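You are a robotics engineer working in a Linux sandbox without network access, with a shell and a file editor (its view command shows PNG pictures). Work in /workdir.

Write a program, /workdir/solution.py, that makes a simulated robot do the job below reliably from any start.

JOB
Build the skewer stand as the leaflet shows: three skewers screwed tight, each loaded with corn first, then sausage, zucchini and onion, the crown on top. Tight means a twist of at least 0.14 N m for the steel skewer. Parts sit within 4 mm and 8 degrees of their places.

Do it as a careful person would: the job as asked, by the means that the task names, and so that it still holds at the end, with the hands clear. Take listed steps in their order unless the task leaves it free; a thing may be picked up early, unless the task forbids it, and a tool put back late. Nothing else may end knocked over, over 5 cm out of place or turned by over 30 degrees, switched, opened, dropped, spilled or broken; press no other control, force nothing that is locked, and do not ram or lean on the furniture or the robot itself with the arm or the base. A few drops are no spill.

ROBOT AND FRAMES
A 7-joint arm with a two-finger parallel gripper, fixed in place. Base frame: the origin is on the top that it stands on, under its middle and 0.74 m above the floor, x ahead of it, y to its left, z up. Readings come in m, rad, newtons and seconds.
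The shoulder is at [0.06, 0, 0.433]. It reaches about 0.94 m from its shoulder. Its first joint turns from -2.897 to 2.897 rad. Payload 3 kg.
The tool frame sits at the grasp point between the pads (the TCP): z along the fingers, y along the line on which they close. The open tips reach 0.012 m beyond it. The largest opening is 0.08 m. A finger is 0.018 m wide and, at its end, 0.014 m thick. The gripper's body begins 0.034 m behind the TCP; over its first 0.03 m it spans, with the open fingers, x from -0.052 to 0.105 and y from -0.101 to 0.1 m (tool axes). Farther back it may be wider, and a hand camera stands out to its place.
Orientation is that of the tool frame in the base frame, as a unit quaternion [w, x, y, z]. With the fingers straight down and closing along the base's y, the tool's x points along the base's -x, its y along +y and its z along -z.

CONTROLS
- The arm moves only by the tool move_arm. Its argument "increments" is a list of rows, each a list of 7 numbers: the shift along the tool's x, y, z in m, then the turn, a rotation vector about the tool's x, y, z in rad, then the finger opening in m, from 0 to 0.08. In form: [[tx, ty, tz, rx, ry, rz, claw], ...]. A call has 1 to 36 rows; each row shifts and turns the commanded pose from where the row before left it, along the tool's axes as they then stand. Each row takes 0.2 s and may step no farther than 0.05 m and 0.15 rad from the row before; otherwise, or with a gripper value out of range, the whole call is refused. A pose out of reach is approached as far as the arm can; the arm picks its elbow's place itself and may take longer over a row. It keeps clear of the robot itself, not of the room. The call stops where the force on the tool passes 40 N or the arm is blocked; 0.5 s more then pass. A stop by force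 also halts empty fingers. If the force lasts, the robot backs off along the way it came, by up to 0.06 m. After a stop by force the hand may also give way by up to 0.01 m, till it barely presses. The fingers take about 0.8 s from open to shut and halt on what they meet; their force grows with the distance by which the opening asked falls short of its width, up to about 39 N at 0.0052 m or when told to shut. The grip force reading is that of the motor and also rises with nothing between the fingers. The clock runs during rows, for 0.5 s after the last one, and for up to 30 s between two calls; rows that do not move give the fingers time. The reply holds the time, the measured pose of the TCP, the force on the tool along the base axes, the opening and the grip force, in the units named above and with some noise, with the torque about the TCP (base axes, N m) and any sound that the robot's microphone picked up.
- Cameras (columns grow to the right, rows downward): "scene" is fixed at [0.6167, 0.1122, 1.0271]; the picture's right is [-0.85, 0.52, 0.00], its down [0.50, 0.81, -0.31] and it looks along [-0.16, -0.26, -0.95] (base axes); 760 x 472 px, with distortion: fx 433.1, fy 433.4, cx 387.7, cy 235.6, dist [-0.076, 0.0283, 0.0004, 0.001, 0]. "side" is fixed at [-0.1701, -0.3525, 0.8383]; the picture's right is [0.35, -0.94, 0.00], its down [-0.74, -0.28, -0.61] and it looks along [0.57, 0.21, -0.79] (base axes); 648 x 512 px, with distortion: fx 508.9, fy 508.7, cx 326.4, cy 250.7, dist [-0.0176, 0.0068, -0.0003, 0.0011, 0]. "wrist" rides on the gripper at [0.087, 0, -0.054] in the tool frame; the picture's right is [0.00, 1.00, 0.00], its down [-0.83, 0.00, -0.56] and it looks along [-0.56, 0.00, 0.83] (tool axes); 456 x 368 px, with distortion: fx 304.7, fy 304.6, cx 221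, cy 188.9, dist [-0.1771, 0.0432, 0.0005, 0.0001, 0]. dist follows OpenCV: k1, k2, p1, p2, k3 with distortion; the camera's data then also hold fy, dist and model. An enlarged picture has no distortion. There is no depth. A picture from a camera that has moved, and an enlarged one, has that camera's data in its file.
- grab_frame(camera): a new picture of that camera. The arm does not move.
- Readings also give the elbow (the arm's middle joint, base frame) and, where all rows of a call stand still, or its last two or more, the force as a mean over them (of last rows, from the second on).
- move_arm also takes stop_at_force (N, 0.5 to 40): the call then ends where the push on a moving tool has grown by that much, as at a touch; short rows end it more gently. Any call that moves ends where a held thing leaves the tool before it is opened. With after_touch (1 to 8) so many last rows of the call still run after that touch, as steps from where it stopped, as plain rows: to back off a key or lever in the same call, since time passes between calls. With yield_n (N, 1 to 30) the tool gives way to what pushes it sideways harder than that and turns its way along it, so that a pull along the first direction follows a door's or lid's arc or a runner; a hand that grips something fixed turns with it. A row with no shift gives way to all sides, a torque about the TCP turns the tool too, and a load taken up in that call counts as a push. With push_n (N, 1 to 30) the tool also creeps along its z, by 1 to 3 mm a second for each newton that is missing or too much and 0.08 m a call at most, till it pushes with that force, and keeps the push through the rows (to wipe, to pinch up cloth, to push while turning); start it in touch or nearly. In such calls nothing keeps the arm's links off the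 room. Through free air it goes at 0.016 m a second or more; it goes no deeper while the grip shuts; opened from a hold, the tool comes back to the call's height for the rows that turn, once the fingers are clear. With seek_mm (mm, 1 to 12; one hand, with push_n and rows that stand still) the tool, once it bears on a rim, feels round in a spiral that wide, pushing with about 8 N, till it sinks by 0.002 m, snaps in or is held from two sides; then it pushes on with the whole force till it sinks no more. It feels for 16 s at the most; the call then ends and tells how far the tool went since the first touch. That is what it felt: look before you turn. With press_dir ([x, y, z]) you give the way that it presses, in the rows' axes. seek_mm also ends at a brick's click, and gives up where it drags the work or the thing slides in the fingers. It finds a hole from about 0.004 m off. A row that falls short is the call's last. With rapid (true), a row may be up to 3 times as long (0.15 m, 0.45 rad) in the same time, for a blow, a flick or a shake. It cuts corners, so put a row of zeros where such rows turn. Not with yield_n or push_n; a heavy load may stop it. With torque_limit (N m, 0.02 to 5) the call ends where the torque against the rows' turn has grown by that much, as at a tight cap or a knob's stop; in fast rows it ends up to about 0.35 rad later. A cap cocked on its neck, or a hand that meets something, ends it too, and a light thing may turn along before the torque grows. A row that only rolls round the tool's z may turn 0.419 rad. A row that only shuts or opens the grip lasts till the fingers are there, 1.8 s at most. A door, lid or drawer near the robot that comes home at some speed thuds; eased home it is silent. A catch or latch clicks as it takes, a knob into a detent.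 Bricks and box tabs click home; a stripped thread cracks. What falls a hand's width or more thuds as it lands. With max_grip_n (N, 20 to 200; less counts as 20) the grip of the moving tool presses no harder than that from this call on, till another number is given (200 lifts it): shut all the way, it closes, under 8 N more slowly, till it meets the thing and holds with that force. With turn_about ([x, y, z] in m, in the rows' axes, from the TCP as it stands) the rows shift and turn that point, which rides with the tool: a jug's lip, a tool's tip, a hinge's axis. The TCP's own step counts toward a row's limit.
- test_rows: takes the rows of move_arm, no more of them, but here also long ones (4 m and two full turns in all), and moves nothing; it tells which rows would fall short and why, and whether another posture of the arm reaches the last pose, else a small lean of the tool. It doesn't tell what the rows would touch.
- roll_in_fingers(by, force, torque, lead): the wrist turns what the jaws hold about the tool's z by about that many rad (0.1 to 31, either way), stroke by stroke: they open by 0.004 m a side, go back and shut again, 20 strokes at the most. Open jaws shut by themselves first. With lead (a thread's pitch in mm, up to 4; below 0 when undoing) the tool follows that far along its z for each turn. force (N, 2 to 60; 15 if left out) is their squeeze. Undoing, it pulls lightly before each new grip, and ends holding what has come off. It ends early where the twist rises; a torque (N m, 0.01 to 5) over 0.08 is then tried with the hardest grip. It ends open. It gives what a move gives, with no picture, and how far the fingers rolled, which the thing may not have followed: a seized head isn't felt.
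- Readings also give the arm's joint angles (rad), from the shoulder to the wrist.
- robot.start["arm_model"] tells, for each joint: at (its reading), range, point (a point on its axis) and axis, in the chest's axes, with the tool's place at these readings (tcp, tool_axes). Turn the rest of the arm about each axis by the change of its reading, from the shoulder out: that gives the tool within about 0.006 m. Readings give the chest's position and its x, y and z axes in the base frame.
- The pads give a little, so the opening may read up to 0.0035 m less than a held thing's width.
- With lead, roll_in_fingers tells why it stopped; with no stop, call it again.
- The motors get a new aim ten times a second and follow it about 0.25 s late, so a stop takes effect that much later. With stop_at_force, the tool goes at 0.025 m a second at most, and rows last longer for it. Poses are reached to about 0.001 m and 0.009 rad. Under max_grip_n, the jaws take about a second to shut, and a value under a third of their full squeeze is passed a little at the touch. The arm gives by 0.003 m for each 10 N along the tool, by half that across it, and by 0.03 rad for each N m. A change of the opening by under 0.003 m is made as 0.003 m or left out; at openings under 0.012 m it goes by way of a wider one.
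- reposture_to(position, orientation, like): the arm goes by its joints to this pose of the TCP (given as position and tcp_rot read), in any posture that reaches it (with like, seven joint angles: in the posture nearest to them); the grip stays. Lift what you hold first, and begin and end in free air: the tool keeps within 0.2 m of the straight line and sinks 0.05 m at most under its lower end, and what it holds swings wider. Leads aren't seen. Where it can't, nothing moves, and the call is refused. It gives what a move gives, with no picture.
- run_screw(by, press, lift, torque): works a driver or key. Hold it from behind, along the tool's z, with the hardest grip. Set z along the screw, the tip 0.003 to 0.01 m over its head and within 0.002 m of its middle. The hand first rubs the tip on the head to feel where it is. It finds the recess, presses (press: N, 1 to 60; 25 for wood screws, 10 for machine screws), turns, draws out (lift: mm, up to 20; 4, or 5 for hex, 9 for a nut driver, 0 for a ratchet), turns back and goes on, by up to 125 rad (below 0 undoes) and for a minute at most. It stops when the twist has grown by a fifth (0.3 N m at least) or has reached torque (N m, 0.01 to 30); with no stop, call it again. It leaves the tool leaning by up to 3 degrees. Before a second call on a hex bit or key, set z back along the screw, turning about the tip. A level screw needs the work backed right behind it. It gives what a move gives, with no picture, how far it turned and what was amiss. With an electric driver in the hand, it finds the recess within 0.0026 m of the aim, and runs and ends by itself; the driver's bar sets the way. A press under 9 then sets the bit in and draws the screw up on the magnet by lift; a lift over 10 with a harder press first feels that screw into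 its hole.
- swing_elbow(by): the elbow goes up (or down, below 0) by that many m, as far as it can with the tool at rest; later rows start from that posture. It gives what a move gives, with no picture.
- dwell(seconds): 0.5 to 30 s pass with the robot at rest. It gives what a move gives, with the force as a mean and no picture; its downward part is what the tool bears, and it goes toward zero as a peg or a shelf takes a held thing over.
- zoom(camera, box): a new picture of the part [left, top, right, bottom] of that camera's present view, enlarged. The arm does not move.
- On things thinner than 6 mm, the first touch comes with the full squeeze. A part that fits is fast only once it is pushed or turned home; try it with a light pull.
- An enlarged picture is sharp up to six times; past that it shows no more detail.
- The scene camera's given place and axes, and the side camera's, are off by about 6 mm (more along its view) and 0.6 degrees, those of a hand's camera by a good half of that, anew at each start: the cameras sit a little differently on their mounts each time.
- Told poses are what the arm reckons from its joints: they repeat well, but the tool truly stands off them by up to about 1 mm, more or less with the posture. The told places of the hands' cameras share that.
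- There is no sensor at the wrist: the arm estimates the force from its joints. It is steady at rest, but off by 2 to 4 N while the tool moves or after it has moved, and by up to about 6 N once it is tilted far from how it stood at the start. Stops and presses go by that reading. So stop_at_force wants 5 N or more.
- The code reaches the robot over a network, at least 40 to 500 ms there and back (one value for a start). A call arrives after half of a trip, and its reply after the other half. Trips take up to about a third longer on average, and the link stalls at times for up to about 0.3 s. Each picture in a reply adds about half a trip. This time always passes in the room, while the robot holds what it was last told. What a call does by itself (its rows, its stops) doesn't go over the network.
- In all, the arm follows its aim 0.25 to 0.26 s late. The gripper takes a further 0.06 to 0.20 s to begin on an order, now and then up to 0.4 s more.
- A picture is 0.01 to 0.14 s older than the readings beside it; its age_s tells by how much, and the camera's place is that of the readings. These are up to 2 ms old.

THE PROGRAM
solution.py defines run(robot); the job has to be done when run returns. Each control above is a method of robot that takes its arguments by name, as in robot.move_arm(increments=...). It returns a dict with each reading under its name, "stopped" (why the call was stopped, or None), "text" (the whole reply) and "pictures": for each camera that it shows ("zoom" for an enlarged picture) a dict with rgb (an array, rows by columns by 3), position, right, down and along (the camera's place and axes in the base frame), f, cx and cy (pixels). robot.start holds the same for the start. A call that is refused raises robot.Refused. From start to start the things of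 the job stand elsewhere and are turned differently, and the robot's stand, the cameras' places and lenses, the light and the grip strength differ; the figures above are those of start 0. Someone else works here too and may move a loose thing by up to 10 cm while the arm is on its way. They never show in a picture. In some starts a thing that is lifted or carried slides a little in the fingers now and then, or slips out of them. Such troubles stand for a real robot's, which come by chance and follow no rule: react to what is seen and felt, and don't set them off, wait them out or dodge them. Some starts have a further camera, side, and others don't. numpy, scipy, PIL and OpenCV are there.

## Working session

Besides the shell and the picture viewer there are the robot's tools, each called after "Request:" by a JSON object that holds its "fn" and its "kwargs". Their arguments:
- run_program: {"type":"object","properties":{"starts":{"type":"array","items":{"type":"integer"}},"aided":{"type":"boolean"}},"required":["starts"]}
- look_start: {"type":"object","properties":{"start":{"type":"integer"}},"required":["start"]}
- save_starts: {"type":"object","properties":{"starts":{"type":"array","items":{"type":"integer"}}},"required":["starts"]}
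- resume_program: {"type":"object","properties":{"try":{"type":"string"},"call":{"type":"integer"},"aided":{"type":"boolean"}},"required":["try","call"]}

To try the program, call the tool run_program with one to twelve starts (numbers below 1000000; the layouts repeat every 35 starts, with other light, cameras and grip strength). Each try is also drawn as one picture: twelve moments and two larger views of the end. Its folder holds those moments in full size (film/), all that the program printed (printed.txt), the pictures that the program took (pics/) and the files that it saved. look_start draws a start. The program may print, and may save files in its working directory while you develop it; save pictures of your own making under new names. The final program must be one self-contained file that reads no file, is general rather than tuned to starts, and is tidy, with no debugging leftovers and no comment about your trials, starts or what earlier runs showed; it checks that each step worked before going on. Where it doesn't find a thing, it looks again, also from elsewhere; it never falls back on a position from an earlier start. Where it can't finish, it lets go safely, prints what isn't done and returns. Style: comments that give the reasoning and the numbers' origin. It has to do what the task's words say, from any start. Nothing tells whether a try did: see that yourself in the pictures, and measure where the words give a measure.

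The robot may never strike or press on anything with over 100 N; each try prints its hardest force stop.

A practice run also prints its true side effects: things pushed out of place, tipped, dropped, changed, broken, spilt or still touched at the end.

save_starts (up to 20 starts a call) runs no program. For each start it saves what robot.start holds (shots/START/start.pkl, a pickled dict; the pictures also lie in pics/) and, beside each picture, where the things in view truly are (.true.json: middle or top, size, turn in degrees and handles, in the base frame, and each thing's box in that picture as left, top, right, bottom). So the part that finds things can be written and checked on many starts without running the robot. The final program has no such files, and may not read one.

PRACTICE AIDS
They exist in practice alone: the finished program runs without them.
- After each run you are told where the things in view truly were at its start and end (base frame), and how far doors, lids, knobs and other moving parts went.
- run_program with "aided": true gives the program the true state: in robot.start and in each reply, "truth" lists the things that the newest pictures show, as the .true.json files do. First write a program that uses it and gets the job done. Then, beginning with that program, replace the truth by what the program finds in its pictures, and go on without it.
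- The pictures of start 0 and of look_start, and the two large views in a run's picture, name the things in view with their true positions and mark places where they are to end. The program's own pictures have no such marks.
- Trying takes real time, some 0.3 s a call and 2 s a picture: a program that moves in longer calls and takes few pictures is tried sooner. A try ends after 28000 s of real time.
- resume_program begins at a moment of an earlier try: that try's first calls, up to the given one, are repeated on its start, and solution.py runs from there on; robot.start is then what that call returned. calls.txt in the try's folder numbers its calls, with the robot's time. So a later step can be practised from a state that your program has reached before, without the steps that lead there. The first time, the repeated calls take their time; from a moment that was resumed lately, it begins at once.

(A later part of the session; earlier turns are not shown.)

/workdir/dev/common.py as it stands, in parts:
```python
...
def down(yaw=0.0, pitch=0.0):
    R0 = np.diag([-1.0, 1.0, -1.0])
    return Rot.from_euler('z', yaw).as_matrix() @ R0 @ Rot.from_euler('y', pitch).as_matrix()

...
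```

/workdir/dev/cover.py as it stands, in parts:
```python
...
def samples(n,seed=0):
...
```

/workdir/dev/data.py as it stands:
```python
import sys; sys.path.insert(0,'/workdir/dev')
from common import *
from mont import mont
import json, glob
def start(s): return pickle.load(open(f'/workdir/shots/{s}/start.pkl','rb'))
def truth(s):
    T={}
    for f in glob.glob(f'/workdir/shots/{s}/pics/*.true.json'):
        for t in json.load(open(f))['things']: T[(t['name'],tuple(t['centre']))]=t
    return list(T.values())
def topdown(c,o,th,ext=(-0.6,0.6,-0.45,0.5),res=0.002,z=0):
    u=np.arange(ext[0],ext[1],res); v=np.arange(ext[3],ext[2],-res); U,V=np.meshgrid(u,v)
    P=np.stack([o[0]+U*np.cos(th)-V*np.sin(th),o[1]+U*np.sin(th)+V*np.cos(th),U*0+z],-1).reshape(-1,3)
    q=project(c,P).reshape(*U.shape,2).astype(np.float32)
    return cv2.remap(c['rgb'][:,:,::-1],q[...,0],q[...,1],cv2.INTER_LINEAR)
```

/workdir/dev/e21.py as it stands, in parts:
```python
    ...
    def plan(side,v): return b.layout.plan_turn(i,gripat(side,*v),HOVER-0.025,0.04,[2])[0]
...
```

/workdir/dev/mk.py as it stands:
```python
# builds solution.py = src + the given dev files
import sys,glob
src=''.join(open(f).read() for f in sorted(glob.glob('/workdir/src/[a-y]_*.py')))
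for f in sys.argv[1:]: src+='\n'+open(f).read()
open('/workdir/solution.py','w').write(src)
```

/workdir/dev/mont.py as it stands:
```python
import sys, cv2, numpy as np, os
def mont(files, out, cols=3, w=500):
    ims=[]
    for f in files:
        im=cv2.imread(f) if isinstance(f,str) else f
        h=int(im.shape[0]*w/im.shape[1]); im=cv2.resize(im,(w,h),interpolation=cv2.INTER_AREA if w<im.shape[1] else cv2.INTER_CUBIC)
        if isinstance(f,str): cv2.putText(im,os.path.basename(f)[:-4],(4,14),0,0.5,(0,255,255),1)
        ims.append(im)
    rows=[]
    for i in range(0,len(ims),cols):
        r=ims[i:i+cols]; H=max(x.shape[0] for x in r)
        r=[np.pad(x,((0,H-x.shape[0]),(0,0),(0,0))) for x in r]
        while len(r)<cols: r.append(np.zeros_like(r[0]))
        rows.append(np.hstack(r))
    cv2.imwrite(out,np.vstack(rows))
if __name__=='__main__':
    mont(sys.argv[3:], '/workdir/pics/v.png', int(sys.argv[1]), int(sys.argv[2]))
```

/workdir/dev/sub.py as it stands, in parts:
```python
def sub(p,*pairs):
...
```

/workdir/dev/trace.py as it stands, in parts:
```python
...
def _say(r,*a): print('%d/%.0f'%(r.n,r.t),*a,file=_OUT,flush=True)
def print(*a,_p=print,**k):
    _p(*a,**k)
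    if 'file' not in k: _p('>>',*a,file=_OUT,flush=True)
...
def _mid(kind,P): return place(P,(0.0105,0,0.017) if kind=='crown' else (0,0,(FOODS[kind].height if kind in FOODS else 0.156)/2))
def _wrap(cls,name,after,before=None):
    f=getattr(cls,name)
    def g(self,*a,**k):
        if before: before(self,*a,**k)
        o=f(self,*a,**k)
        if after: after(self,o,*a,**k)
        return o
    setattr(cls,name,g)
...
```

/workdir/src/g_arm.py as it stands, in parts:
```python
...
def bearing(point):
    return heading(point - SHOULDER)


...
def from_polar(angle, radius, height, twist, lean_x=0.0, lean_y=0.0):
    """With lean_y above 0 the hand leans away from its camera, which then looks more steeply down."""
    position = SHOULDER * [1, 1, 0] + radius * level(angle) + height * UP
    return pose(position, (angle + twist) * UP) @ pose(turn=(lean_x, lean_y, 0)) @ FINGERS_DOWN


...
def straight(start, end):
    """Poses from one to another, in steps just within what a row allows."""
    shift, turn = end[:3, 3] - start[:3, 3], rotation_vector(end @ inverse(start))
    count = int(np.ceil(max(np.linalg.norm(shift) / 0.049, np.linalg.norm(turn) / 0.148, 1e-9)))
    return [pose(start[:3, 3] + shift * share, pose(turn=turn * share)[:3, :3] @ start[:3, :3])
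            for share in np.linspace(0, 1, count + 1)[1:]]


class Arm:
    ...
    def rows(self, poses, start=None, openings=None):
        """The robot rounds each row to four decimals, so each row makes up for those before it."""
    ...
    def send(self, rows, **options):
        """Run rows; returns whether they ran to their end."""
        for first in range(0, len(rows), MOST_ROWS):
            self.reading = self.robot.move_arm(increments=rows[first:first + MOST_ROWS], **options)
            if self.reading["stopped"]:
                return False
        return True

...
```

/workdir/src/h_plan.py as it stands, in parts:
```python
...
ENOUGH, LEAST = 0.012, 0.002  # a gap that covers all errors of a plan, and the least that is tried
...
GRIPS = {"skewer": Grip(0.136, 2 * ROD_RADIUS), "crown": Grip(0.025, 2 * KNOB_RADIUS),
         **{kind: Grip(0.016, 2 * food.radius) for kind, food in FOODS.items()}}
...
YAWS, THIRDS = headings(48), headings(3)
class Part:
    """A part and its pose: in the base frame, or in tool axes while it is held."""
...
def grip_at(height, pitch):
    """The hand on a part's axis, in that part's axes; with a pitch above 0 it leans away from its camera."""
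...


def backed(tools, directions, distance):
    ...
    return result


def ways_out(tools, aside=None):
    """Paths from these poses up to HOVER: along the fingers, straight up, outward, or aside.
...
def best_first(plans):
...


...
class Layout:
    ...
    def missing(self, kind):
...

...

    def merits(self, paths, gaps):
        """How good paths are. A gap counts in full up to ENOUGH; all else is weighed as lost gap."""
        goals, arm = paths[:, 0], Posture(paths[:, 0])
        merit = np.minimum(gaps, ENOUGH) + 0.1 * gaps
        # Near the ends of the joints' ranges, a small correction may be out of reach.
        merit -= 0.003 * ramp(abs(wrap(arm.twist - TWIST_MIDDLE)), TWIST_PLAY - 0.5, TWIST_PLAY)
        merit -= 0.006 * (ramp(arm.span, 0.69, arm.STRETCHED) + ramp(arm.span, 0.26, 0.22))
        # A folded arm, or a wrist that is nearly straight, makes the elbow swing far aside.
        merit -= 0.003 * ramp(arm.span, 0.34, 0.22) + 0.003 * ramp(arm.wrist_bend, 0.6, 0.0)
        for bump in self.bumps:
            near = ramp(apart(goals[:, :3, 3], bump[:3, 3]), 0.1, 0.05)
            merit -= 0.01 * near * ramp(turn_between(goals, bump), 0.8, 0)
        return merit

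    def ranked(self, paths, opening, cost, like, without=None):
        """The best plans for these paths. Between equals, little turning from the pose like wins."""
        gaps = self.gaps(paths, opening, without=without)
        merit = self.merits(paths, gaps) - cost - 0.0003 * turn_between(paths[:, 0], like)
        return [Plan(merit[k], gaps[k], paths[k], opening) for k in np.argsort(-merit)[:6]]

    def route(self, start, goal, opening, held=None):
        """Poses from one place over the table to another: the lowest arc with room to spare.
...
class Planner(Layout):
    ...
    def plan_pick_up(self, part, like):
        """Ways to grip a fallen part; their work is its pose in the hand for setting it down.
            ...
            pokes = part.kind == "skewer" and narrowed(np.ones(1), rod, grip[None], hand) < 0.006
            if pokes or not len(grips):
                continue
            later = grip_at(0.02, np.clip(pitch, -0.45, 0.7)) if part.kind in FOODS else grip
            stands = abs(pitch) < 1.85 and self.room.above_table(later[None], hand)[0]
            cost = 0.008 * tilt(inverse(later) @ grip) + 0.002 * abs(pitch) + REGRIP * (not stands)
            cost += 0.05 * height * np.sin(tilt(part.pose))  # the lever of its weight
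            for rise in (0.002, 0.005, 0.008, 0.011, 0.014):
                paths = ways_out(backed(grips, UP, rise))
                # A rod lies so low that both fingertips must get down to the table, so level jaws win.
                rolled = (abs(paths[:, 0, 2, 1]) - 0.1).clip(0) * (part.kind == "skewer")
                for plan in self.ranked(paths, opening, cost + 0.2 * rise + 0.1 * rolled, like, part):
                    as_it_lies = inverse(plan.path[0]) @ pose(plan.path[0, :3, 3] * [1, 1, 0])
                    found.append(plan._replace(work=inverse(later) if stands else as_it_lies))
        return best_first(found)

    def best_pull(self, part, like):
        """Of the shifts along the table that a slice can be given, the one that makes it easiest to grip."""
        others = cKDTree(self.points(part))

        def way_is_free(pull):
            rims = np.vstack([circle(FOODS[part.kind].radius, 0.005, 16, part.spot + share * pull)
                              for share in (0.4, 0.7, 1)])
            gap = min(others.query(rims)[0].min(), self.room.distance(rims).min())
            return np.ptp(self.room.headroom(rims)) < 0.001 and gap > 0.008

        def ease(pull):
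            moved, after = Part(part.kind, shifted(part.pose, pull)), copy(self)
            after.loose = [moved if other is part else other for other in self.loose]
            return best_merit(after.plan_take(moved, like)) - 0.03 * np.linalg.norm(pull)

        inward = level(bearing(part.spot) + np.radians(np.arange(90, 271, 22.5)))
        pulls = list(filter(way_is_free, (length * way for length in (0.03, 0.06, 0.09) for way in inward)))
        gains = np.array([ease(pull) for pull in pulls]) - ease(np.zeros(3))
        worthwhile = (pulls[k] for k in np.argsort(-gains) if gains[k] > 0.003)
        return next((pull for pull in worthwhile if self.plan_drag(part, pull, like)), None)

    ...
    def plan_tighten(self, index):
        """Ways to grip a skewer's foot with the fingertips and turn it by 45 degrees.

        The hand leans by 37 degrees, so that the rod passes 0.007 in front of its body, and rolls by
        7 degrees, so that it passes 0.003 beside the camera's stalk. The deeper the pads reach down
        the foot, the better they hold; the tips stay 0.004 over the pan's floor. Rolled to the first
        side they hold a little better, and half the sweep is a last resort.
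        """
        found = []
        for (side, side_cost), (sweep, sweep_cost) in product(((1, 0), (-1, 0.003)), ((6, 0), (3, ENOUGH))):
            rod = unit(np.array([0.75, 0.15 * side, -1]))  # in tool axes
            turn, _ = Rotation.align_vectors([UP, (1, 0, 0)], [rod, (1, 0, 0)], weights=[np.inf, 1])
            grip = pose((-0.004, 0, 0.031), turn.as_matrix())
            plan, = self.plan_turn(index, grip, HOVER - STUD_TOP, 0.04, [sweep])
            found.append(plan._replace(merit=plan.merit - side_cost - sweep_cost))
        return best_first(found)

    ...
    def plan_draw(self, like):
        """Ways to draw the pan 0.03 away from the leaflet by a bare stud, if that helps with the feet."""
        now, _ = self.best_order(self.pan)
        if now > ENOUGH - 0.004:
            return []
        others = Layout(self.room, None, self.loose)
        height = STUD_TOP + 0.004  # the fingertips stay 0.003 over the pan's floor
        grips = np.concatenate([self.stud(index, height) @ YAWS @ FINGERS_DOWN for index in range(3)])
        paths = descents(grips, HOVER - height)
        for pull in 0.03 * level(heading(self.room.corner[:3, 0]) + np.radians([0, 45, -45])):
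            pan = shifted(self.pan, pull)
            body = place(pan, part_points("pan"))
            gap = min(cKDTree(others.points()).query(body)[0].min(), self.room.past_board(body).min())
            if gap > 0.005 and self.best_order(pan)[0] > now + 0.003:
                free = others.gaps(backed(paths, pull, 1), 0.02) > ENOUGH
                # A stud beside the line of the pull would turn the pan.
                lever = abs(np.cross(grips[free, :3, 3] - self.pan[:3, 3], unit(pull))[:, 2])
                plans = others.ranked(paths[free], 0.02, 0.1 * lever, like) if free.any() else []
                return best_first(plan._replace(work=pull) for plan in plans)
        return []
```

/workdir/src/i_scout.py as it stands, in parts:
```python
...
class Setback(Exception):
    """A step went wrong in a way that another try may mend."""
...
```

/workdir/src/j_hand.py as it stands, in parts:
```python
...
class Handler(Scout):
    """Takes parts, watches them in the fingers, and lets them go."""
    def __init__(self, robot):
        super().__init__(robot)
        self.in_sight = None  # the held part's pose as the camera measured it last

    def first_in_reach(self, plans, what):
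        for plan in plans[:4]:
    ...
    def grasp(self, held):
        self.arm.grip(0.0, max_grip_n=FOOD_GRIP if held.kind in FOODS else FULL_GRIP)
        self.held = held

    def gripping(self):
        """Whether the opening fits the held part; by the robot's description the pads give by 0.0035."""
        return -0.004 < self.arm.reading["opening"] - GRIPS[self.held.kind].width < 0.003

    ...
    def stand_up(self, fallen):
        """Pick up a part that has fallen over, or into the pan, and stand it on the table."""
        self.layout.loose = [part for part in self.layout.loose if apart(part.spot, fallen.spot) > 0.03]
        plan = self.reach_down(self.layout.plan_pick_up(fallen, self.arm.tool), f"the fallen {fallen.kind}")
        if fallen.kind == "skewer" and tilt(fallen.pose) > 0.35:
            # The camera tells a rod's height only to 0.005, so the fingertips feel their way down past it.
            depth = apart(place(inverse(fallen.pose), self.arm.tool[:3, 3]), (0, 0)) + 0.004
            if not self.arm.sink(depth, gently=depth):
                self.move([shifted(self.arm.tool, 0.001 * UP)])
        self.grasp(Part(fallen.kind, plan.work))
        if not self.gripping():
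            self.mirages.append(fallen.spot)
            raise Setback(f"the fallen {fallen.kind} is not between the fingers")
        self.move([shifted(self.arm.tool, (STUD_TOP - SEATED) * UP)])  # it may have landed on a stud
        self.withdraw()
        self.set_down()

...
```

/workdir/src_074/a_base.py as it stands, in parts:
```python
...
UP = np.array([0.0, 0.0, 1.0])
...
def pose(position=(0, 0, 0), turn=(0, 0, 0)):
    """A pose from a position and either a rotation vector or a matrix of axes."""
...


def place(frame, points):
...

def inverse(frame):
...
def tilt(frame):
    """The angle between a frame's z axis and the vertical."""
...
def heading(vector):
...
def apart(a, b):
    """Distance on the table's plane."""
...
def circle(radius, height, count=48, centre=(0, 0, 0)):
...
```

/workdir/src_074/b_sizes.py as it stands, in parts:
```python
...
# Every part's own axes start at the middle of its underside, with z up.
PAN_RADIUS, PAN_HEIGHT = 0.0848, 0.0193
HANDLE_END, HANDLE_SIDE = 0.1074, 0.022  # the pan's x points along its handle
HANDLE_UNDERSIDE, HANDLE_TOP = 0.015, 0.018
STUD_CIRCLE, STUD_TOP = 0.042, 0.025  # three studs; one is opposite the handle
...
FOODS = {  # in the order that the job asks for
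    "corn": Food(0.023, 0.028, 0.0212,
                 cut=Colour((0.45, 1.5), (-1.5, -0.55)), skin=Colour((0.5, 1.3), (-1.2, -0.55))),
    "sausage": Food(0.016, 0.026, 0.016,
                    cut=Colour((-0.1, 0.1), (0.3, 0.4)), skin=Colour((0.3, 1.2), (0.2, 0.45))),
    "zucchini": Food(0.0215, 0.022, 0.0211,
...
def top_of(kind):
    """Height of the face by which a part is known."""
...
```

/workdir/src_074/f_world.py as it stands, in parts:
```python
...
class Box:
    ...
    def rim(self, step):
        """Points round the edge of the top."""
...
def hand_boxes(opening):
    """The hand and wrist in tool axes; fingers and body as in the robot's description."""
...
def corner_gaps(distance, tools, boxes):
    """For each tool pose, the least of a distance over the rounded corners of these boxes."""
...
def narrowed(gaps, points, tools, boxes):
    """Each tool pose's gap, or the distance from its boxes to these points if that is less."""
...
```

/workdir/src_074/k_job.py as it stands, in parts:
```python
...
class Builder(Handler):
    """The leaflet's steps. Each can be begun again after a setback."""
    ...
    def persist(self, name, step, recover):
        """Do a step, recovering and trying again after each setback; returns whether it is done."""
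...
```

View /workdir/pics/v.png

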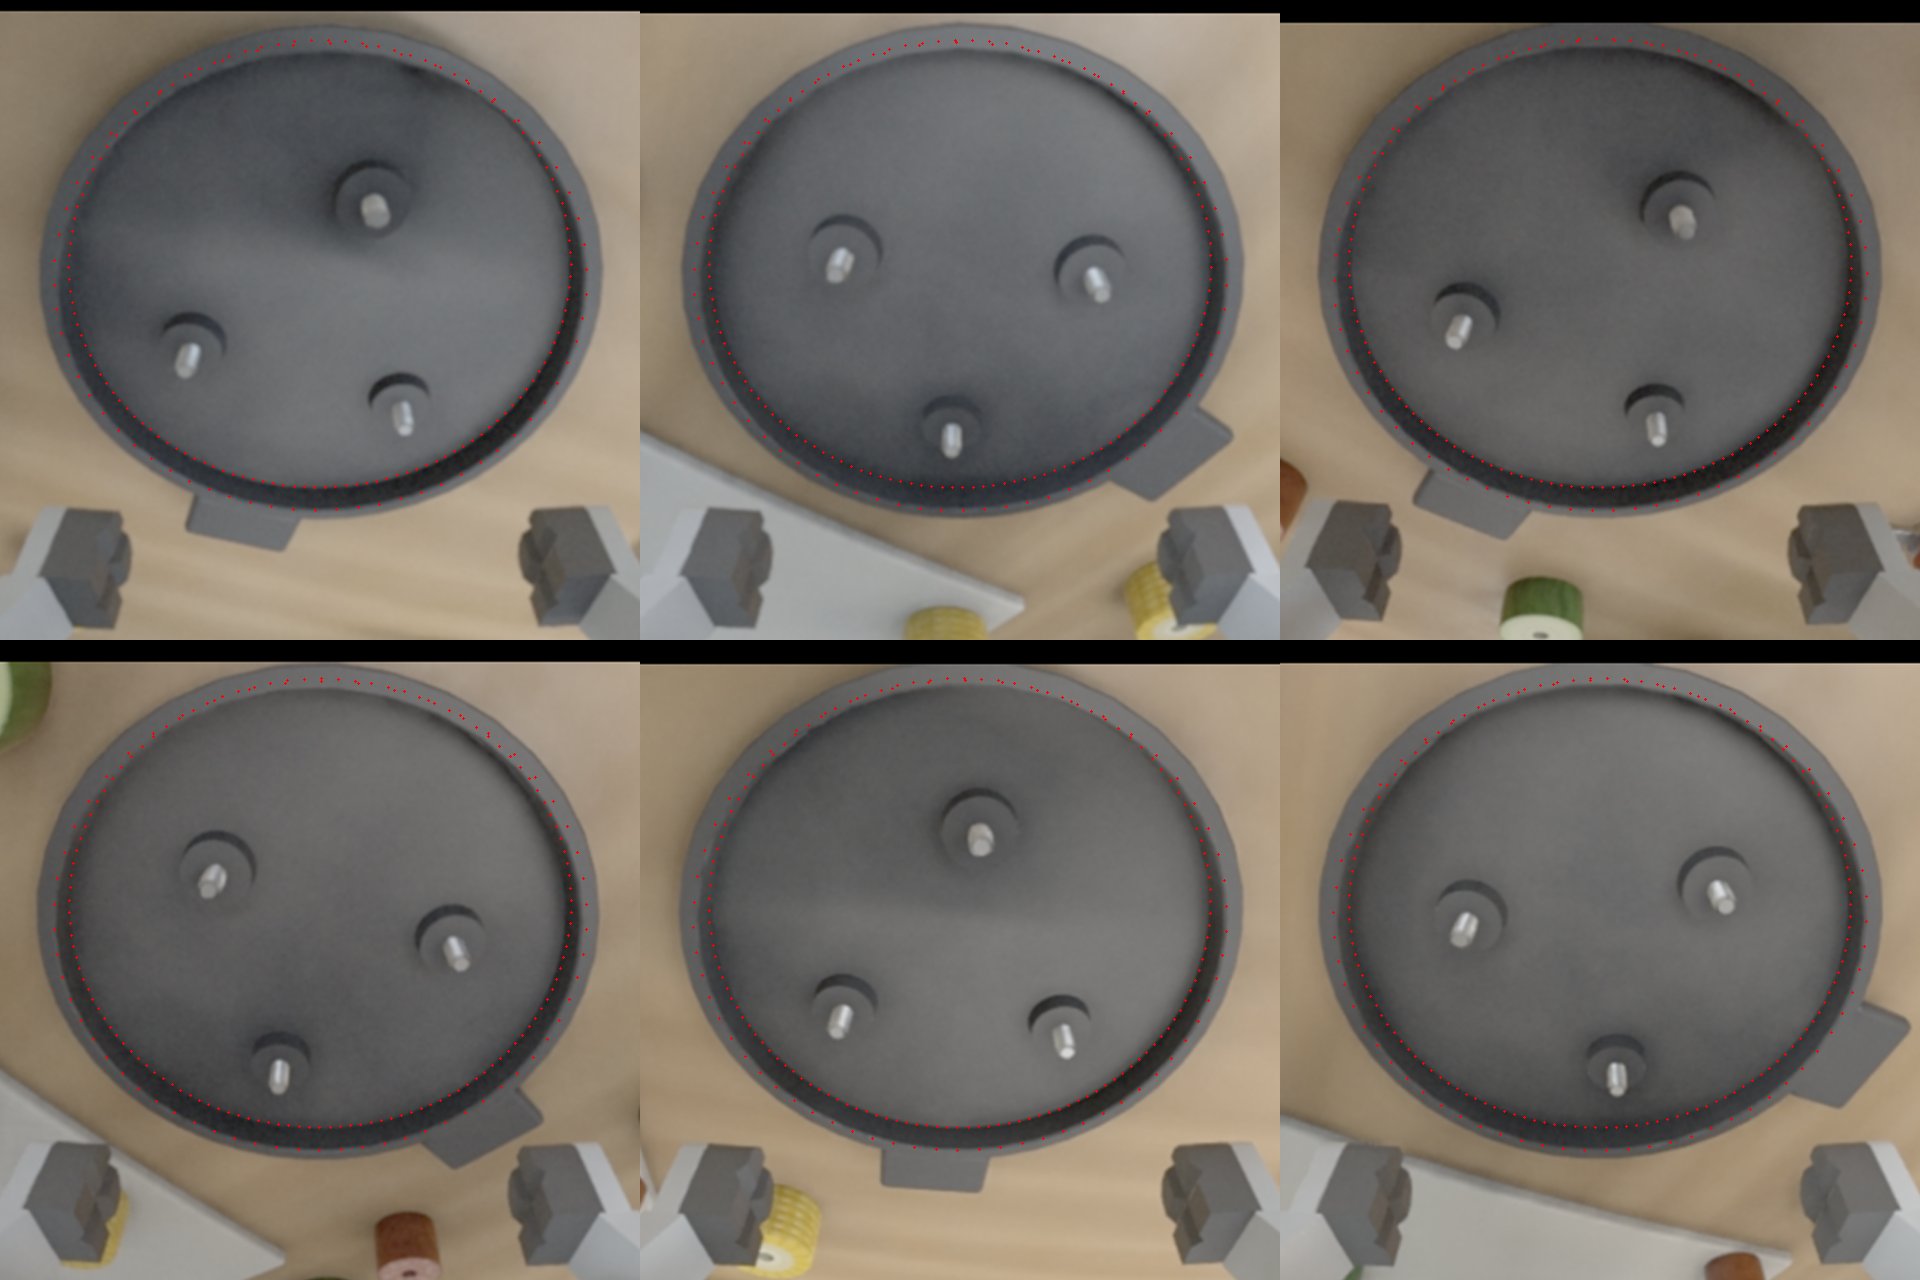

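```bash
cd /workdir && cp -r src src_075 && python3 - <<'EOF'
import sys; sys.path.insert(0,'dev')
from sub import sub
sub('src/b_sizes.py',
'''PAN_RADIUS, PAN_HEIGHT = 0.0848, 0.0193
''','''PAN_RADIUS, PAN_HEIGHT = 0.0848, 0.0193
PAN_INSIDE, PAN_FLOOR = 0.078, 0.008
''')
sub('src/h_plan.py',
'''    def merits(self, paths, gaps):''',
'''    def fit_in_pan(self, tools, opening):
        """Those of these tool poses at which the fingers clear the pan's floor and the inside of its rim."""
        hand, middle = hand_boxes(opening), self.pan[:3, 3]
        gaps = corner_gaps(lambda at: np.maximum(at[..., 2] - PAN_FLOOR, apart(at, middle) - PAN_RADIUS),
                           tools, hand).clip(max=LEAST)
        return tools[narrowed(gaps, circle(PAN_INSIDE, PAN_HEIGHT, 120, middle), tools, hand) > 0.0015]

    def merits(self, paths, gaps):''',
'''    def best_pull(self, part, like):''',
'''    def plan_pinch(self, part, like):
        """Ways to get a slice out from between the stacks with level jaws, however it lies to them.

        They open only a little wider than it is that way, and they turn it as they shut. So it is
        just laid down in the open, to be picked up properly there.
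        """
        food, found = FOODS[part.kind], []
        middle = place(part.pose, food.height / 2 * UP)
        for yaw in YAWS:
            skew = tilt(pose(turn=np.cross(UP, yaw[:3, 1]) * np.pi / 2).T @ part.pose)
            opening = food.height * abs(np.cos(skew)) + 2 * food.radius * np.sin(skew) + 0.008
            grips = np.array([pose(middle) @ yaw @ grip_at(rise, pitch) @ pose((0, 0, -back))
                              for pitch, (rise, back) in product(PITCHES, OFFSETS)])
            grips = self.fit_in_pan(grips, opening)
            if len(grips):
                paths = ways_out(grips)
                found += self.ranked(paths, opening, 0.3 * np.linalg.norm(paths[:, 0, :3, 3] - middle, axis=1), like, part)
        return best_first(plan._replace(work=inverse(grip_at(0.035, 0))) for plan in found)

    def best_pull(self, part, like):''')
EOF
cat > dev/cover2.py <<'EOF'
from cover import *
import lib
S=samples(80)
def ev(pit,off,verbose=False):
    lib.PITCHES,lib.OFFSETS=pit,off
    res={}; t0=time.time()
    for s,mode,L,p,r in S:
        P=L.plan_pinch(p,from_polar(bearing(p.spot),0.4,0.3,0.5))
        res.setdefault(mode,[]).append(bool(P))
        if verbose: print(s,mode,p.kind,[len(x) for x in L.stacks],'r %.3f'%r,'ang %.0f'%(np.degrees(heading(place(inverse(L.pan),p.spot)))%120),P and 'gap %.3f open %.3f pitch %.2f'%(P[0].gap,P[0].opening,np.arcsin(P[0].path[0][2,0])),flush=True)
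    print({m:(sum(v),len(v)) for m,v in res.items()},time.time()-t0)
if __name__=='__main__':
    ev(np.linspace(-1.2,1.2,17),[(0.002,0),(0.002,0.007),(0.007,0),(0.007,0.006)],True)
EOF
cd dev && OMP_NUM_THREADS=1 timeout 570 python3 cover2.py
```

```text
29 rim zucchini [4, 3, 3] r 0.059 ang 9 []
9 flat corn [2, 2, 1] r 0.051 ang 118 []
22 lean corn [2, 1, 1] r 0.067 ang 13 gap 0.007 open 0.059 pitch 1.05
22 top sausage [3, 3, 2] r 0.014 ang 81 gap 0.002 open 0.040 pitch 0.00
32 rim zucchini [3, 3, 3] r 0.065 ang 12 gap 0.002 open 0.053 pitch 1.20
0 flat onion [5, 5, 4] r 0.046 ang 110 []
15 lean sausage [3, 2, 2] r 0.072 ang 105 gap 0.007 open 0.041 pitch 1.20
28 top onion [4, 4, 4] r 0.001 ang 54 gap 0.004 open 0.054 pitch -0.30
15 rim zucchini [3, 3, 3] r 0.055 ang 26 []
29 flat onion [4, 4, 4] r 0.009 ang 107 []
4 lean zucchini [4, 3, 3] r 0.072 ang 18 gap 0.005 open 0.055 pitch 0.90
25 top sausage [3, 3, 2] r 0.011 ang 91 []
6 rim zucchini [4, 3, 3] r 0.056 ang 5 gap 0.005 open 0.056 pitch 1.05
6 flat zucchini [4, 3, 3] r 0.033 ang 117 []
20 lean corn [1, 1, 1] r 0.072 ang 8 gap 0.006 open 0.055 pitch 0.90
15 top onion [4, 4, 4] r 0.013 ang 35 gap 0.005 open 0.054 pitch 1.20
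15 rim sausage [3, 2, 2] r 0.048 ang 8 []
16 flat zucchini [3, 3, 3] r 0.058 ang 115 []
10 lean corn [2, 1, 1] r 0.058 ang 14 gap 0.003 open 0.055 pitch 0.60
7 flat corn [2, 1, 1] r 0.039 ang 3 []
30 rim onion [5, 5, 4] r 0.052 ang 115 []
30 flat corn [1, 1, 1] r 0.049 ang 3 gap 0.005 open 0.054 pitch 0.75
31 lean corn [2, 1, 1] r 0.075 ang 116 gap 0.008 open 0.055 pitch 1.20
1 top onion [4, 4, 4] r 0.006 ang 114 gap 0.007 open 0.054 pitch -0.15
30 rim corn [1, 1, 1] r 0.016 ang 33 []
2 flat sausage [3, 2, 2] r 0.061 ang 11 []
23 lean onion [5, 5, 4] r 0.069 ang 10 []
25 top onion [5, 5, 4] r 0.009 ang 61 []
5 rim sausage [2, 2, 2] r 0.064 ang 0 gap 0.007 open 0.043 pitch 0.75
20 flat corn [2, 2, 1] r 0.051 ang 1 []
11 lean corn [1, 1, 1] r 0.067 ang 112 gap 0.008 open 0.056 pitch 1.20
13 top sausage [3, 2, 2] r 0.015 ang 79 []
16 rim corn [2, 1, 1] r 0.055 ang 109 gap 0.007 open 0.045 pitch 0.90
10 flat zucchini [4, 3, 3] r 0.055 ang 104 []
2 lean sausage [3, 3, 2] r 0.074 ang 103 gap 0.007 open 0.040 pitch 1.20
13 top onion [5, 4, 4] r 0.012 ang 32 gap 0.003 open 0.054 pitch 0.00
20 rim zucchini [4, 3, 3] r 0.056 ang 108 []
30 flat onion [5, 5, 4] r 0.053 ang 13 []
24 lean sausage [3, 2, 2] r 0.067 ang 107 gap 0.005 open 0.041 pitch 1.20
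12 flat corn [2, 2, 1] r 0.046 ang 114 []
0 rim sausage [3, 2, 2] r 0.048 ang 111 []
26 flat onion [5, 4, 4] r 0.010 ang 120 []
26 lean corn [1, 1, 1] r 0.068 ang 116 gap 0.009 open 0.055 pitch 1.05
28 top zucchini [4, 4, 3] r 0.009 ang 2 []
13 rim corn [1, 1, 1] r 0.055 ang 84 gap 0.010 open 0.061 pitch 1.20
5 flat corn [2, 2, 1] r 0.055 ang 4 []
0 lean sausage [3, 3, 2] r 0.066 ang 109 gap 0.004 open 0.040 pitch 1.20
27 flat corn [1, 1, 1] r 0.035 ang 2 []
12 rim corn [1, 1, 1] r 0.019 ang 79 gap 0.002 open 0.062 pitch 1.05
5 flat corn [1, 1, 1] r 0.043 ang 118 []
31 lean sausage [3, 3, 2] r 0.077 ang 13 gap 0.005 open 0.048 pitch 1.05
33 flat corn [1, 1, 1] r 0.054 ang 111 gap 0.006 open 0.054 pitch 0.90
29 rim onion [5, 5, 4] r 0.057 ang 105 gap 0.005 open 0.049 pitch 1.05
11 flat onion [5, 4, 4] r 0.052 ang 9 []
30 lean corn [2, 1, 1] r 0.070 ang 110 gap 0.008 open 0.054 pitch 0.90
14 top zucchini [4, 4, 3] r 0.003 ang 41 []
29 rim zucchini [3, 3, 3] r 0.058 ang 113 gap 0.002 open 0.047 pitch -0.15
1 flat zucchini [4, 3, 3] r 0.051 ang 10 gap 0.002 open 0.051 pitch 0.45
16 lean zucchini [3, 3, 3] r 0.071 ang 8 gap 0.006 open 0.052 pitch 0.15
8 top sausage [3, 3, 2] r 0.015 ang 3 gap 0.003 open 0.040 pitch 0.00
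12 rim zucchini [4, 4, 3] r 0.055 ang 11 gap 0.002 open 0.031 pitch -0.60
16 flat zucchini [3, 3, 3] r 0.049 ang 5 gap 0.002 open 0.051 pitch 0.75
25 lean sausage [3, 3, 2] r 0.074 ang 108 gap 0.006 open 0.042 pitch 1.05
28 flat corn [1, 1, 1] r 0.001 ang 23 []
30 rim corn [2, 1, 1] r 0.035 ang 99 []
3 flat sausage [3, 3, 2] r 0.062 ang 101 []
28 lean zucchini [4, 4, 3] r 0.077 ang 14 gap 0.003 open 0.056 pitch 1.20
30 top sausage [3, 3, 2] r 0.010 ang 52 []
12 rim zucchini [4, 4, 3] r 0.060 ang 97 gap 0.005 open 0.052 pitch 0.30
33 flat corn [2, 1, 1] r 0.043 ang 113 []
4 lean corn [2, 2, 1] r 0.071 ang 6 gap 0.009 open 0.055 pitch 1.05
34 flat corn [2, 2, 1] r 0.056 ang 103 gap 0.005 open 0.054 pitch 0.45
7 rim corn [2, 2, 1] r 0.055 ang 94 gap 0.010 open 0.061 pitch 1.20
4 flat corn [1, 1, 1] r 0.048 ang 114 []
25 lean onion [4, 4, 4] r 0.071 ang 106 gap 0.007 open 0.055 pitch 1.20
29 top onion [5, 5, 4] r 0.014 ang 83 []
8 rim zucchini [4, 3, 3] r 0.052 ang 119 []
24 flat zucchini [4, 3, 3] r 0.040 ang 8 []
17 lean zucchini [3, 3, 3] r 0.072 ang 4 gap 0.005 open 0.051 pitch 0.90
8 flat corn [2, 2, 1] r 0.055 ang 115 gap 0.007 open 0.054 pitch -0.30
{'rim': (11, 20), 'flat': (6, 27), 'lean': (19, 20), 'top': (6, 13)} 176.58134412765503
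```

```bash
cd /workdir/dev && cat > cover3.py <<'EOF'
from cover import *
import lib
from multiprocessing import Pool
S=samples(80)
lib.best_first=lambda plans: sorted((p for p in plans if p.gap>0),key=lambda p:-p.gap)
lib.PITCHES=np.linspace(-1.2,1.2,17); lib.OFFSETS=[(0.002,0),(0.002,0.007),(0.007,0),(0.007,0.006),(0.012,0),(0.012,0.006),(0.017,0)]
def one(k):
    s,mode,L,p,r=S[k]; like=from_polar(bearing(p.spot),0.4,0.3,0.5)
    if mode!='flat': return None
    P=L.plan_pinch(p,like); Q=L.plan_pick_up(p,like); mid=place(p.pose,top_of(p.kind)/2*UP)
    return (s,mode,p.kind,[len(x) for x in L.stacks],'r %.3f'%r,'ang %.0f'%(np.degrees(heading(place(inverse(L.pan),p.spot)))%120),P and 'gap %.4f pitch %.2f off %s'%(P[0].gap,np.arcsin(P[0].path[0][2,0]),(place(inverse(P[0].path[0]),mid)*1e3).round()),Q and '%.4f'%Q[0].gap)
with Pool(2) as pool:
    for o in pool.map(one,range(80)):
        if o: print(*o)
EOF
OMP_NUM_THREADS=1 timeout 570 python3 cover3.py
```

```text
9 flat corn [2, 2, 1] r 0.051 ang 118 gap 0.0009 pitch 0.90 off [-2.  0.  8.] 0.0006
0 flat onion [5, 5, 4] r 0.046 ang 110 gap 0.0005 pitch 1.05 off [-2.  0.  8.] []
29 flat onion [4, 4, 4] r 0.009 ang 107 [] []
6 flat zucchini [4, 3, 3] r 0.033 ang 117 [] []
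16 flat zucchini [3, 3, 3] r 0.058 ang 115 gap 0.0029 pitch -0.15 off [ 2.  0. 18.] 0.0014
7 flat corn [2, 1, 1] r 0.039 ang 3 [] []
30 flat corn [1, 1, 1] r 0.049 ang 3 gap 0.0046 pitch -0.45 off [ 3.  0. 12.] 0.0028
2 flat sausage [3, 2, 2] r 0.061 ang 11 gap 0.0062 pitch 1.20 off [-11.  -0.  10.] 0.0030
20 flat corn [2, 2, 1] r 0.051 ang 1 gap 0.0006 pitch 0.90 off [-2.  0.  8.] 0.0003
10 flat zucchini [4, 3, 3] r 0.055 ang 104 gap 0.0023 pitch -0.45 off [ 5.  0. 17.] 0.0014
30 flat onion [5, 5, 4] r 0.053 ang 13 gap 0.0015 pitch 1.05 off [-10.   0.  12.] 0.0013
12 flat corn [2, 2, 1] r 0.046 ang 114 gap 0.0011 pitch 1.05 off [-2.  0.  8.] []
26 flat onion [5, 4, 4] r 0.010 ang 120 [] []
5 flat corn [2, 2, 1] r 0.055 ang 4 gap 0.0034 pitch 1.20 off [-11.  -0.  10.] []
27 flat corn [1, 1, 1] r 0.035 ang 2 [] []
5 flat corn [1, 1, 1] r 0.043 ang 118 gap 0.0009 pitch 0.90 off [-2.  0.  8.] []
33 flat corn [1, 1, 1] r 0.054 ang 111 gap 0.0103 pitch 1.05 off [-10.   0.  12.] 0.0060
11 flat onion [5, 4, 4] r 0.052 ang 9 [] []
1 flat zucchini [4, 3, 3] r 0.051 ang 10 gap 0.0022 pitch 0.45 off [-1.  0.  9.] 0.0021
16 flat zucchini [3, 3, 3] r 0.049 ang 5 gap 0.0023 pitch 0.75 off [-1.  0.  8.] 0.0023
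28 flat corn [1, 1, 1] r 0.001 ang 23 [] []
3 flat sausage [3, 3, 2] r 0.062 ang 101 gap 0.0069 pitch 1.20 off [-16.   0.   6.] 0.0027
33 flat corn [2, 1, 1] r 0.043 ang 113 [] []
34 flat corn [2, 2, 1] r 0.056 ang 103 gap 0.0081 pitch 0.75 off [-8.  0. 15.] 0.0050
4 flat corn [1, 1, 1] r 0.048 ang 114 gap 0.0036 pitch 1.05 off [-10.   0.  12.] []
24 flat zucchini [4, 3, 3] r 0.040 ang 8 [] []
8 flat corn [2, 2, 1] r 0.055 ang 115 gap 0.0074 pitch -0.30 off [1. 0. 9.] 0.0058
```

```bash
cd /workdir && python3 - <<'EOF'
import sys; sys.path.insert(0,'dev')
from sub import sub
sub('src/h_plan.py',
('    def plan_pinch(self, part, like):','    def best_pull(self, part, like):'),
'''    def plan_pinch(self, part, like):
        """Ways to get a slice out from between the stacks with level jaws, however it lies to them.

        They open only 0.004 a side wider than it is that way, and aim at its middle or at the upper end
        of its axis. They may turn it as they shut, so it has to be looked at again once it is set down.
        """
        food, axis, found = FOODS[part.kind], part.pose[:3, 2], []
        middle = place(part.pose, food.height / 2 * UP)
        leans = np.array([grip_at(rise, pitch) @ pose(-back * UP) for pitch in np.linspace(-1.2, 1.2, 17)
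                          for rise, back in ((0.002, 0), (0.002, 0.007), (0.008, 0))])
        for yaw in YAWS:
            upward = axis - (axis @ yaw[:3, 1]) * yaw[:3, 1]  # the axis, as the pads see it
            opening = food.height * abs(axis @ yaw[:3, 1]) + 2 * food.radius * np.linalg.norm(upward) + 0.008
            aims = [pose(middle + way * upward) @ yaw @ leans for way in (0, food.height / 2 - 0.004)]
            paths = ways_out(self.fit_in_pan(np.concatenate(aims), opening))
            cost = 0.002 + 0.2 * np.linalg.norm(paths[:, 0, :3, 3] - middle, axis=1)
            for plan in self.ranked(paths, opening, cost, like, part) if len(paths) else []:
                pitch = np.arcsin(plan.path[0, 2, 0])
                found.append(plan._replace(work=inverse(grip_at(0.024, np.clip(pitch, -0.45, 0.7)))))
        return found

''',
'''                paths = ways_out(backed(grips, UP, rise))
''','''                paths = ways_out(self.fit_in_pan(backed(grips, UP, rise), opening))
''',
'''                    found.append(plan._replace(work=inverse(later) if stands else as_it_lies))
''','''                    found.append(plan._replace(work=inverse(later) if stands else as_it_lies))
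        if part.kind in FOODS and not any(plan.gap > ENOUGH / 2 for plan in found):
            found += self.plan_pinch(part, like)
''',
'''            for plan in self.ranked(paths, opening, cost, like, part) if len(paths) else []:
''','''            for plan in self.ranked(paths, opening, cost, like, part):
''',
'''        gaps = self.gaps(paths, opening, without=without)
        merit = self.merits(paths, gaps) - cost''','''        if not len(paths):
            return []
        gaps = self.gaps(paths, opening, without=without)
        merit = self.merits(paths, gaps) - cost''',
'''                plans = others.ranked(paths[free], 0.02, 0.1 * lever, like) if free.any() else []
''','''                plans = others.ranked(paths[free], 0.02, 0.1 * lever, like)
''',
"# the fingertips stay 0.003 over the pan's floor","# the fingertips stay 0.003 over the stud's boss",
"the tips stay 0.004 over the pan's floor.","the tips stay 0.004 over the stud's boss.")
sub('src/j_hand.py',
'''        self.in_sight = None  # the held part's pose as the camera measured it last
''','''        self.in_sight = None  # the held part's pose as the camera measured it last
        self.width = None  # how wide it is between the fingers
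''',
'''        self.held = held

''','''        self.held, self.width = held, GRIPS[held.kind].width

''',
'''self.arm.reading["opening"] - GRIPS[self.held.kind].width < 0.003''','''self.arm.reading["opening"] - self.width < 0.003''',
'''        self.grasp(Part(fallen.kind, plan.work))
''','''        self.grasp(Part(fallen.kind, plan.work))
        if fallen.kind in FOODS:  # it may be held askew or by its faces
            self.width = max(self.arm.reading["opening"], top_of(fallen.kind))
''')
EOF
cat > dev/cover3.py <<'EOF'
from cover import *
import lib
from multiprocessing import Pool
S=samples(80)
def one(k):
    s,mode,L,p,r=S[k]; like=from_polar(bearing(p.spot),0.4,0.3,0.5); t0=time.time()
    P=L.plan_pick_up(p,like); mid=place(p.pose,top_of(p.kind)/2*UP)
    return (bool(P),mode,s,p.kind,[len(x) for x in L.stacks],'r %.3f'%r,'ang %.0f'%(np.degrees(heading(place(inverse(L.pan),p.spot)))%120),P and 'gap %.4f o %.3f pitch %.2f off %s'%(P[0].gap,P[0].opening,np.arcsin(P[0].path[0][2,0]),(place(inverse(P[0].path[0]),mid)*1e3).round()),'%.1fs'%(time.time()-t0))
res={}
with Pool(2) as pool:
    for o in pool.map(one,range(80)):
        res.setdefault(o[1],[]).append(o[0])
        if o[1]=='flat': print(*o)
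print({m:(sum(v),len(v)) for m,v in res.items()})
EOF
cd dev; OMP_NUM_THREADS=1 timeout 570 python3 cover3.py
```

```text
False flat 9 corn [2, 2, 1] r 0.051 ang 118 [] 3.4s
False flat 0 onion [5, 5, 4] r 0.046 ang 110 [] 2.9s
False flat 29 onion [4, 4, 4] r 0.009 ang 107 [] 5.1s
False flat 6 zucchini [4, 3, 3] r 0.033 ang 117 [] 4.0s
False flat 16 zucchini [3, 3, 3] r 0.058 ang 115 [] 2.7s
False flat 7 corn [2, 1, 1] r 0.039 ang 3 [] 2.9s
True flat 30 corn [1, 1, 1] r 0.049 ang 3 gap 0.0064 o 0.054 pitch 0.90 off [-9.  0. 14.] 3.3s
True flat 2 sausage [3, 2, 2] r 0.061 ang 11 gap 0.0053 o 0.040 pitch 1.20 off [-10.   0.  11.] 2.9s
False flat 20 corn [2, 2, 1] r 0.051 ang 1 [] 3.8s
False flat 10 zucchini [4, 3, 3] r 0.055 ang 104 [] 2.2s
False flat 30 onion [5, 5, 4] r 0.053 ang 13 [] 3.7s
False flat 12 corn [2, 2, 1] r 0.046 ang 114 [] 3.4s
False flat 26 onion [5, 4, 4] r 0.010 ang 120 [] 5.8s
True flat 5 corn [2, 2, 1] r 0.055 ang 4 gap 0.0036 o 0.054 pitch 1.20 off [-11.   0.  11.] 2.7s
False flat 27 corn [1, 1, 1] r 0.035 ang 2 [] 3.8s
False flat 5 corn [1, 1, 1] r 0.043 ang 118 [] 2.4s
True flat 33 corn [1, 1, 1] r 0.054 ang 111 gap 0.0060 o 0.070 pitch -0.15 off [ 2.  0. 14.] 1.4s
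False flat 11 onion [5, 4, 4] r 0.052 ang 9 [] 3.2s
True flat 1 zucchini [4, 3, 3] r 0.051 ang 10 gap 0.0022 o 0.051 pitch 0.45 off [-1.  0.  9.] 2.3s
True flat 16 zucchini [3, 3, 3] r 0.049 ang 5 gap 0.0023 o 0.051 pitch 0.75 off [-1.  0.  8.] 2.3s
False flat 28 corn [1, 1, 1] r 0.001 ang 23 [] 4.6s
True flat 3 sausage [3, 3, 2] r 0.062 ang 101 gap 0.0069 o 0.040 pitch 1.20 off [-16.   0.   6.] 4.4s
False flat 33 corn [2, 1, 1] r 0.043 ang 113 [] 3.1s
True flat 34 corn [2, 2, 1] r 0.056 ang 103 gap 0.0083 o 0.054 pitch 0.75 off [-8.  0. 16.] 4.2s
True flat 4 corn [1, 1, 1] r 0.048 ang 114 gap 0.0046 o 0.054 pitch 1.05 off [-10.   0.  13.] 2.8s
False flat 24 zucchini [4, 3, 3] r 0.040 ang 8 [] 2.1s
True flat 8 corn [2, 2, 1] r 0.055 ang 115 gap 0.0074 o 0.054 pitch -0.30 off [1. 0. 9.] 4.0s
{'rim': (12, 20), 'flat': (10, 27), 'lean': (19, 20), 'top': (6, 13)}
```

```bash
cd /workdir && cat > dev/e43.py <<'EOF'
# practice rig: slices are let go over the pan, on their way to a tip
DROP={('corn',2),('sausage',2),('zucchini',3),('zucchini',1),('onion',2),('crown',1)}; _dropped=set(); _lower=Handler.lower_onto
def _drop_first(self,plan,deep):
    key=(self.held.kind,self.layout.missing(self.held.kind))
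    if key in DROP and key not in _dropped:
        _dropped.add(key); rng=np.random.default_rng(int(abs(self.layout.pan[0,3])*1e6)+len(_dropped))
        path=self.layout.route(self.arm.tool,plan.path[-1],0.01,self.held).path
        steps=[s for a,b in zip([self.arm.tool,*path],path) for s in straight(a,b)]
        near=[k for k,s in enumerate(steps) if apart(s[:3,3],self.layout.pan[:3,3])<0.085] or [len(steps)-1]; k=int(rng.choice(near))
        self.arm.opening=0.08; self.arm.send(self.arm.rows(steps[:k+1]+[steps[k]]*2,None,[0.0]*k+[0.08]*3))
        raise Setback('dropped on purpose at %d of %d'%(k,len(steps)))
    return _lower(self,plan,deep)
Handler.lower_onto=_drop_first
def _run(robot):
    b=Builder(robot)
    for name,step in b.steps().items():
        if 'tighten' in name: continue
        if not b.persist(name,step,b.recover): print('FAILED',name); break
    else: print('done')
TRIES=4
EOF
cat >> dev/trace.py <<'EOF'
_wrap(Handler,'threaded',lambda s,o,*a:o and print('threaded itself'))
_wrap(Planner,'plan_pinch',lambda s,o,part,like:_say(s.robot,'  pinch plans',len(best_first(o)),'r %.3f'%apart(part.spot,s.pan[:3,3]),'tilt %.0f'%np.degrees(tilt(part.pose))) if hasattr(s,'robot') else print('pinch plans',len(best_first(o)),'r %.3f z %.3f'%(apart(_mid(part.kind,part.pose),s.pan[:3,3]),_mid(part.kind,part.pose)[2]),'tilt %.0f'%np.degrees(tilt(part.pose))))
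EOF
python3 dev/mk.py dev/trace.py dev/e43.py && python3 -c "import solution"
```

```text
(no output)
```

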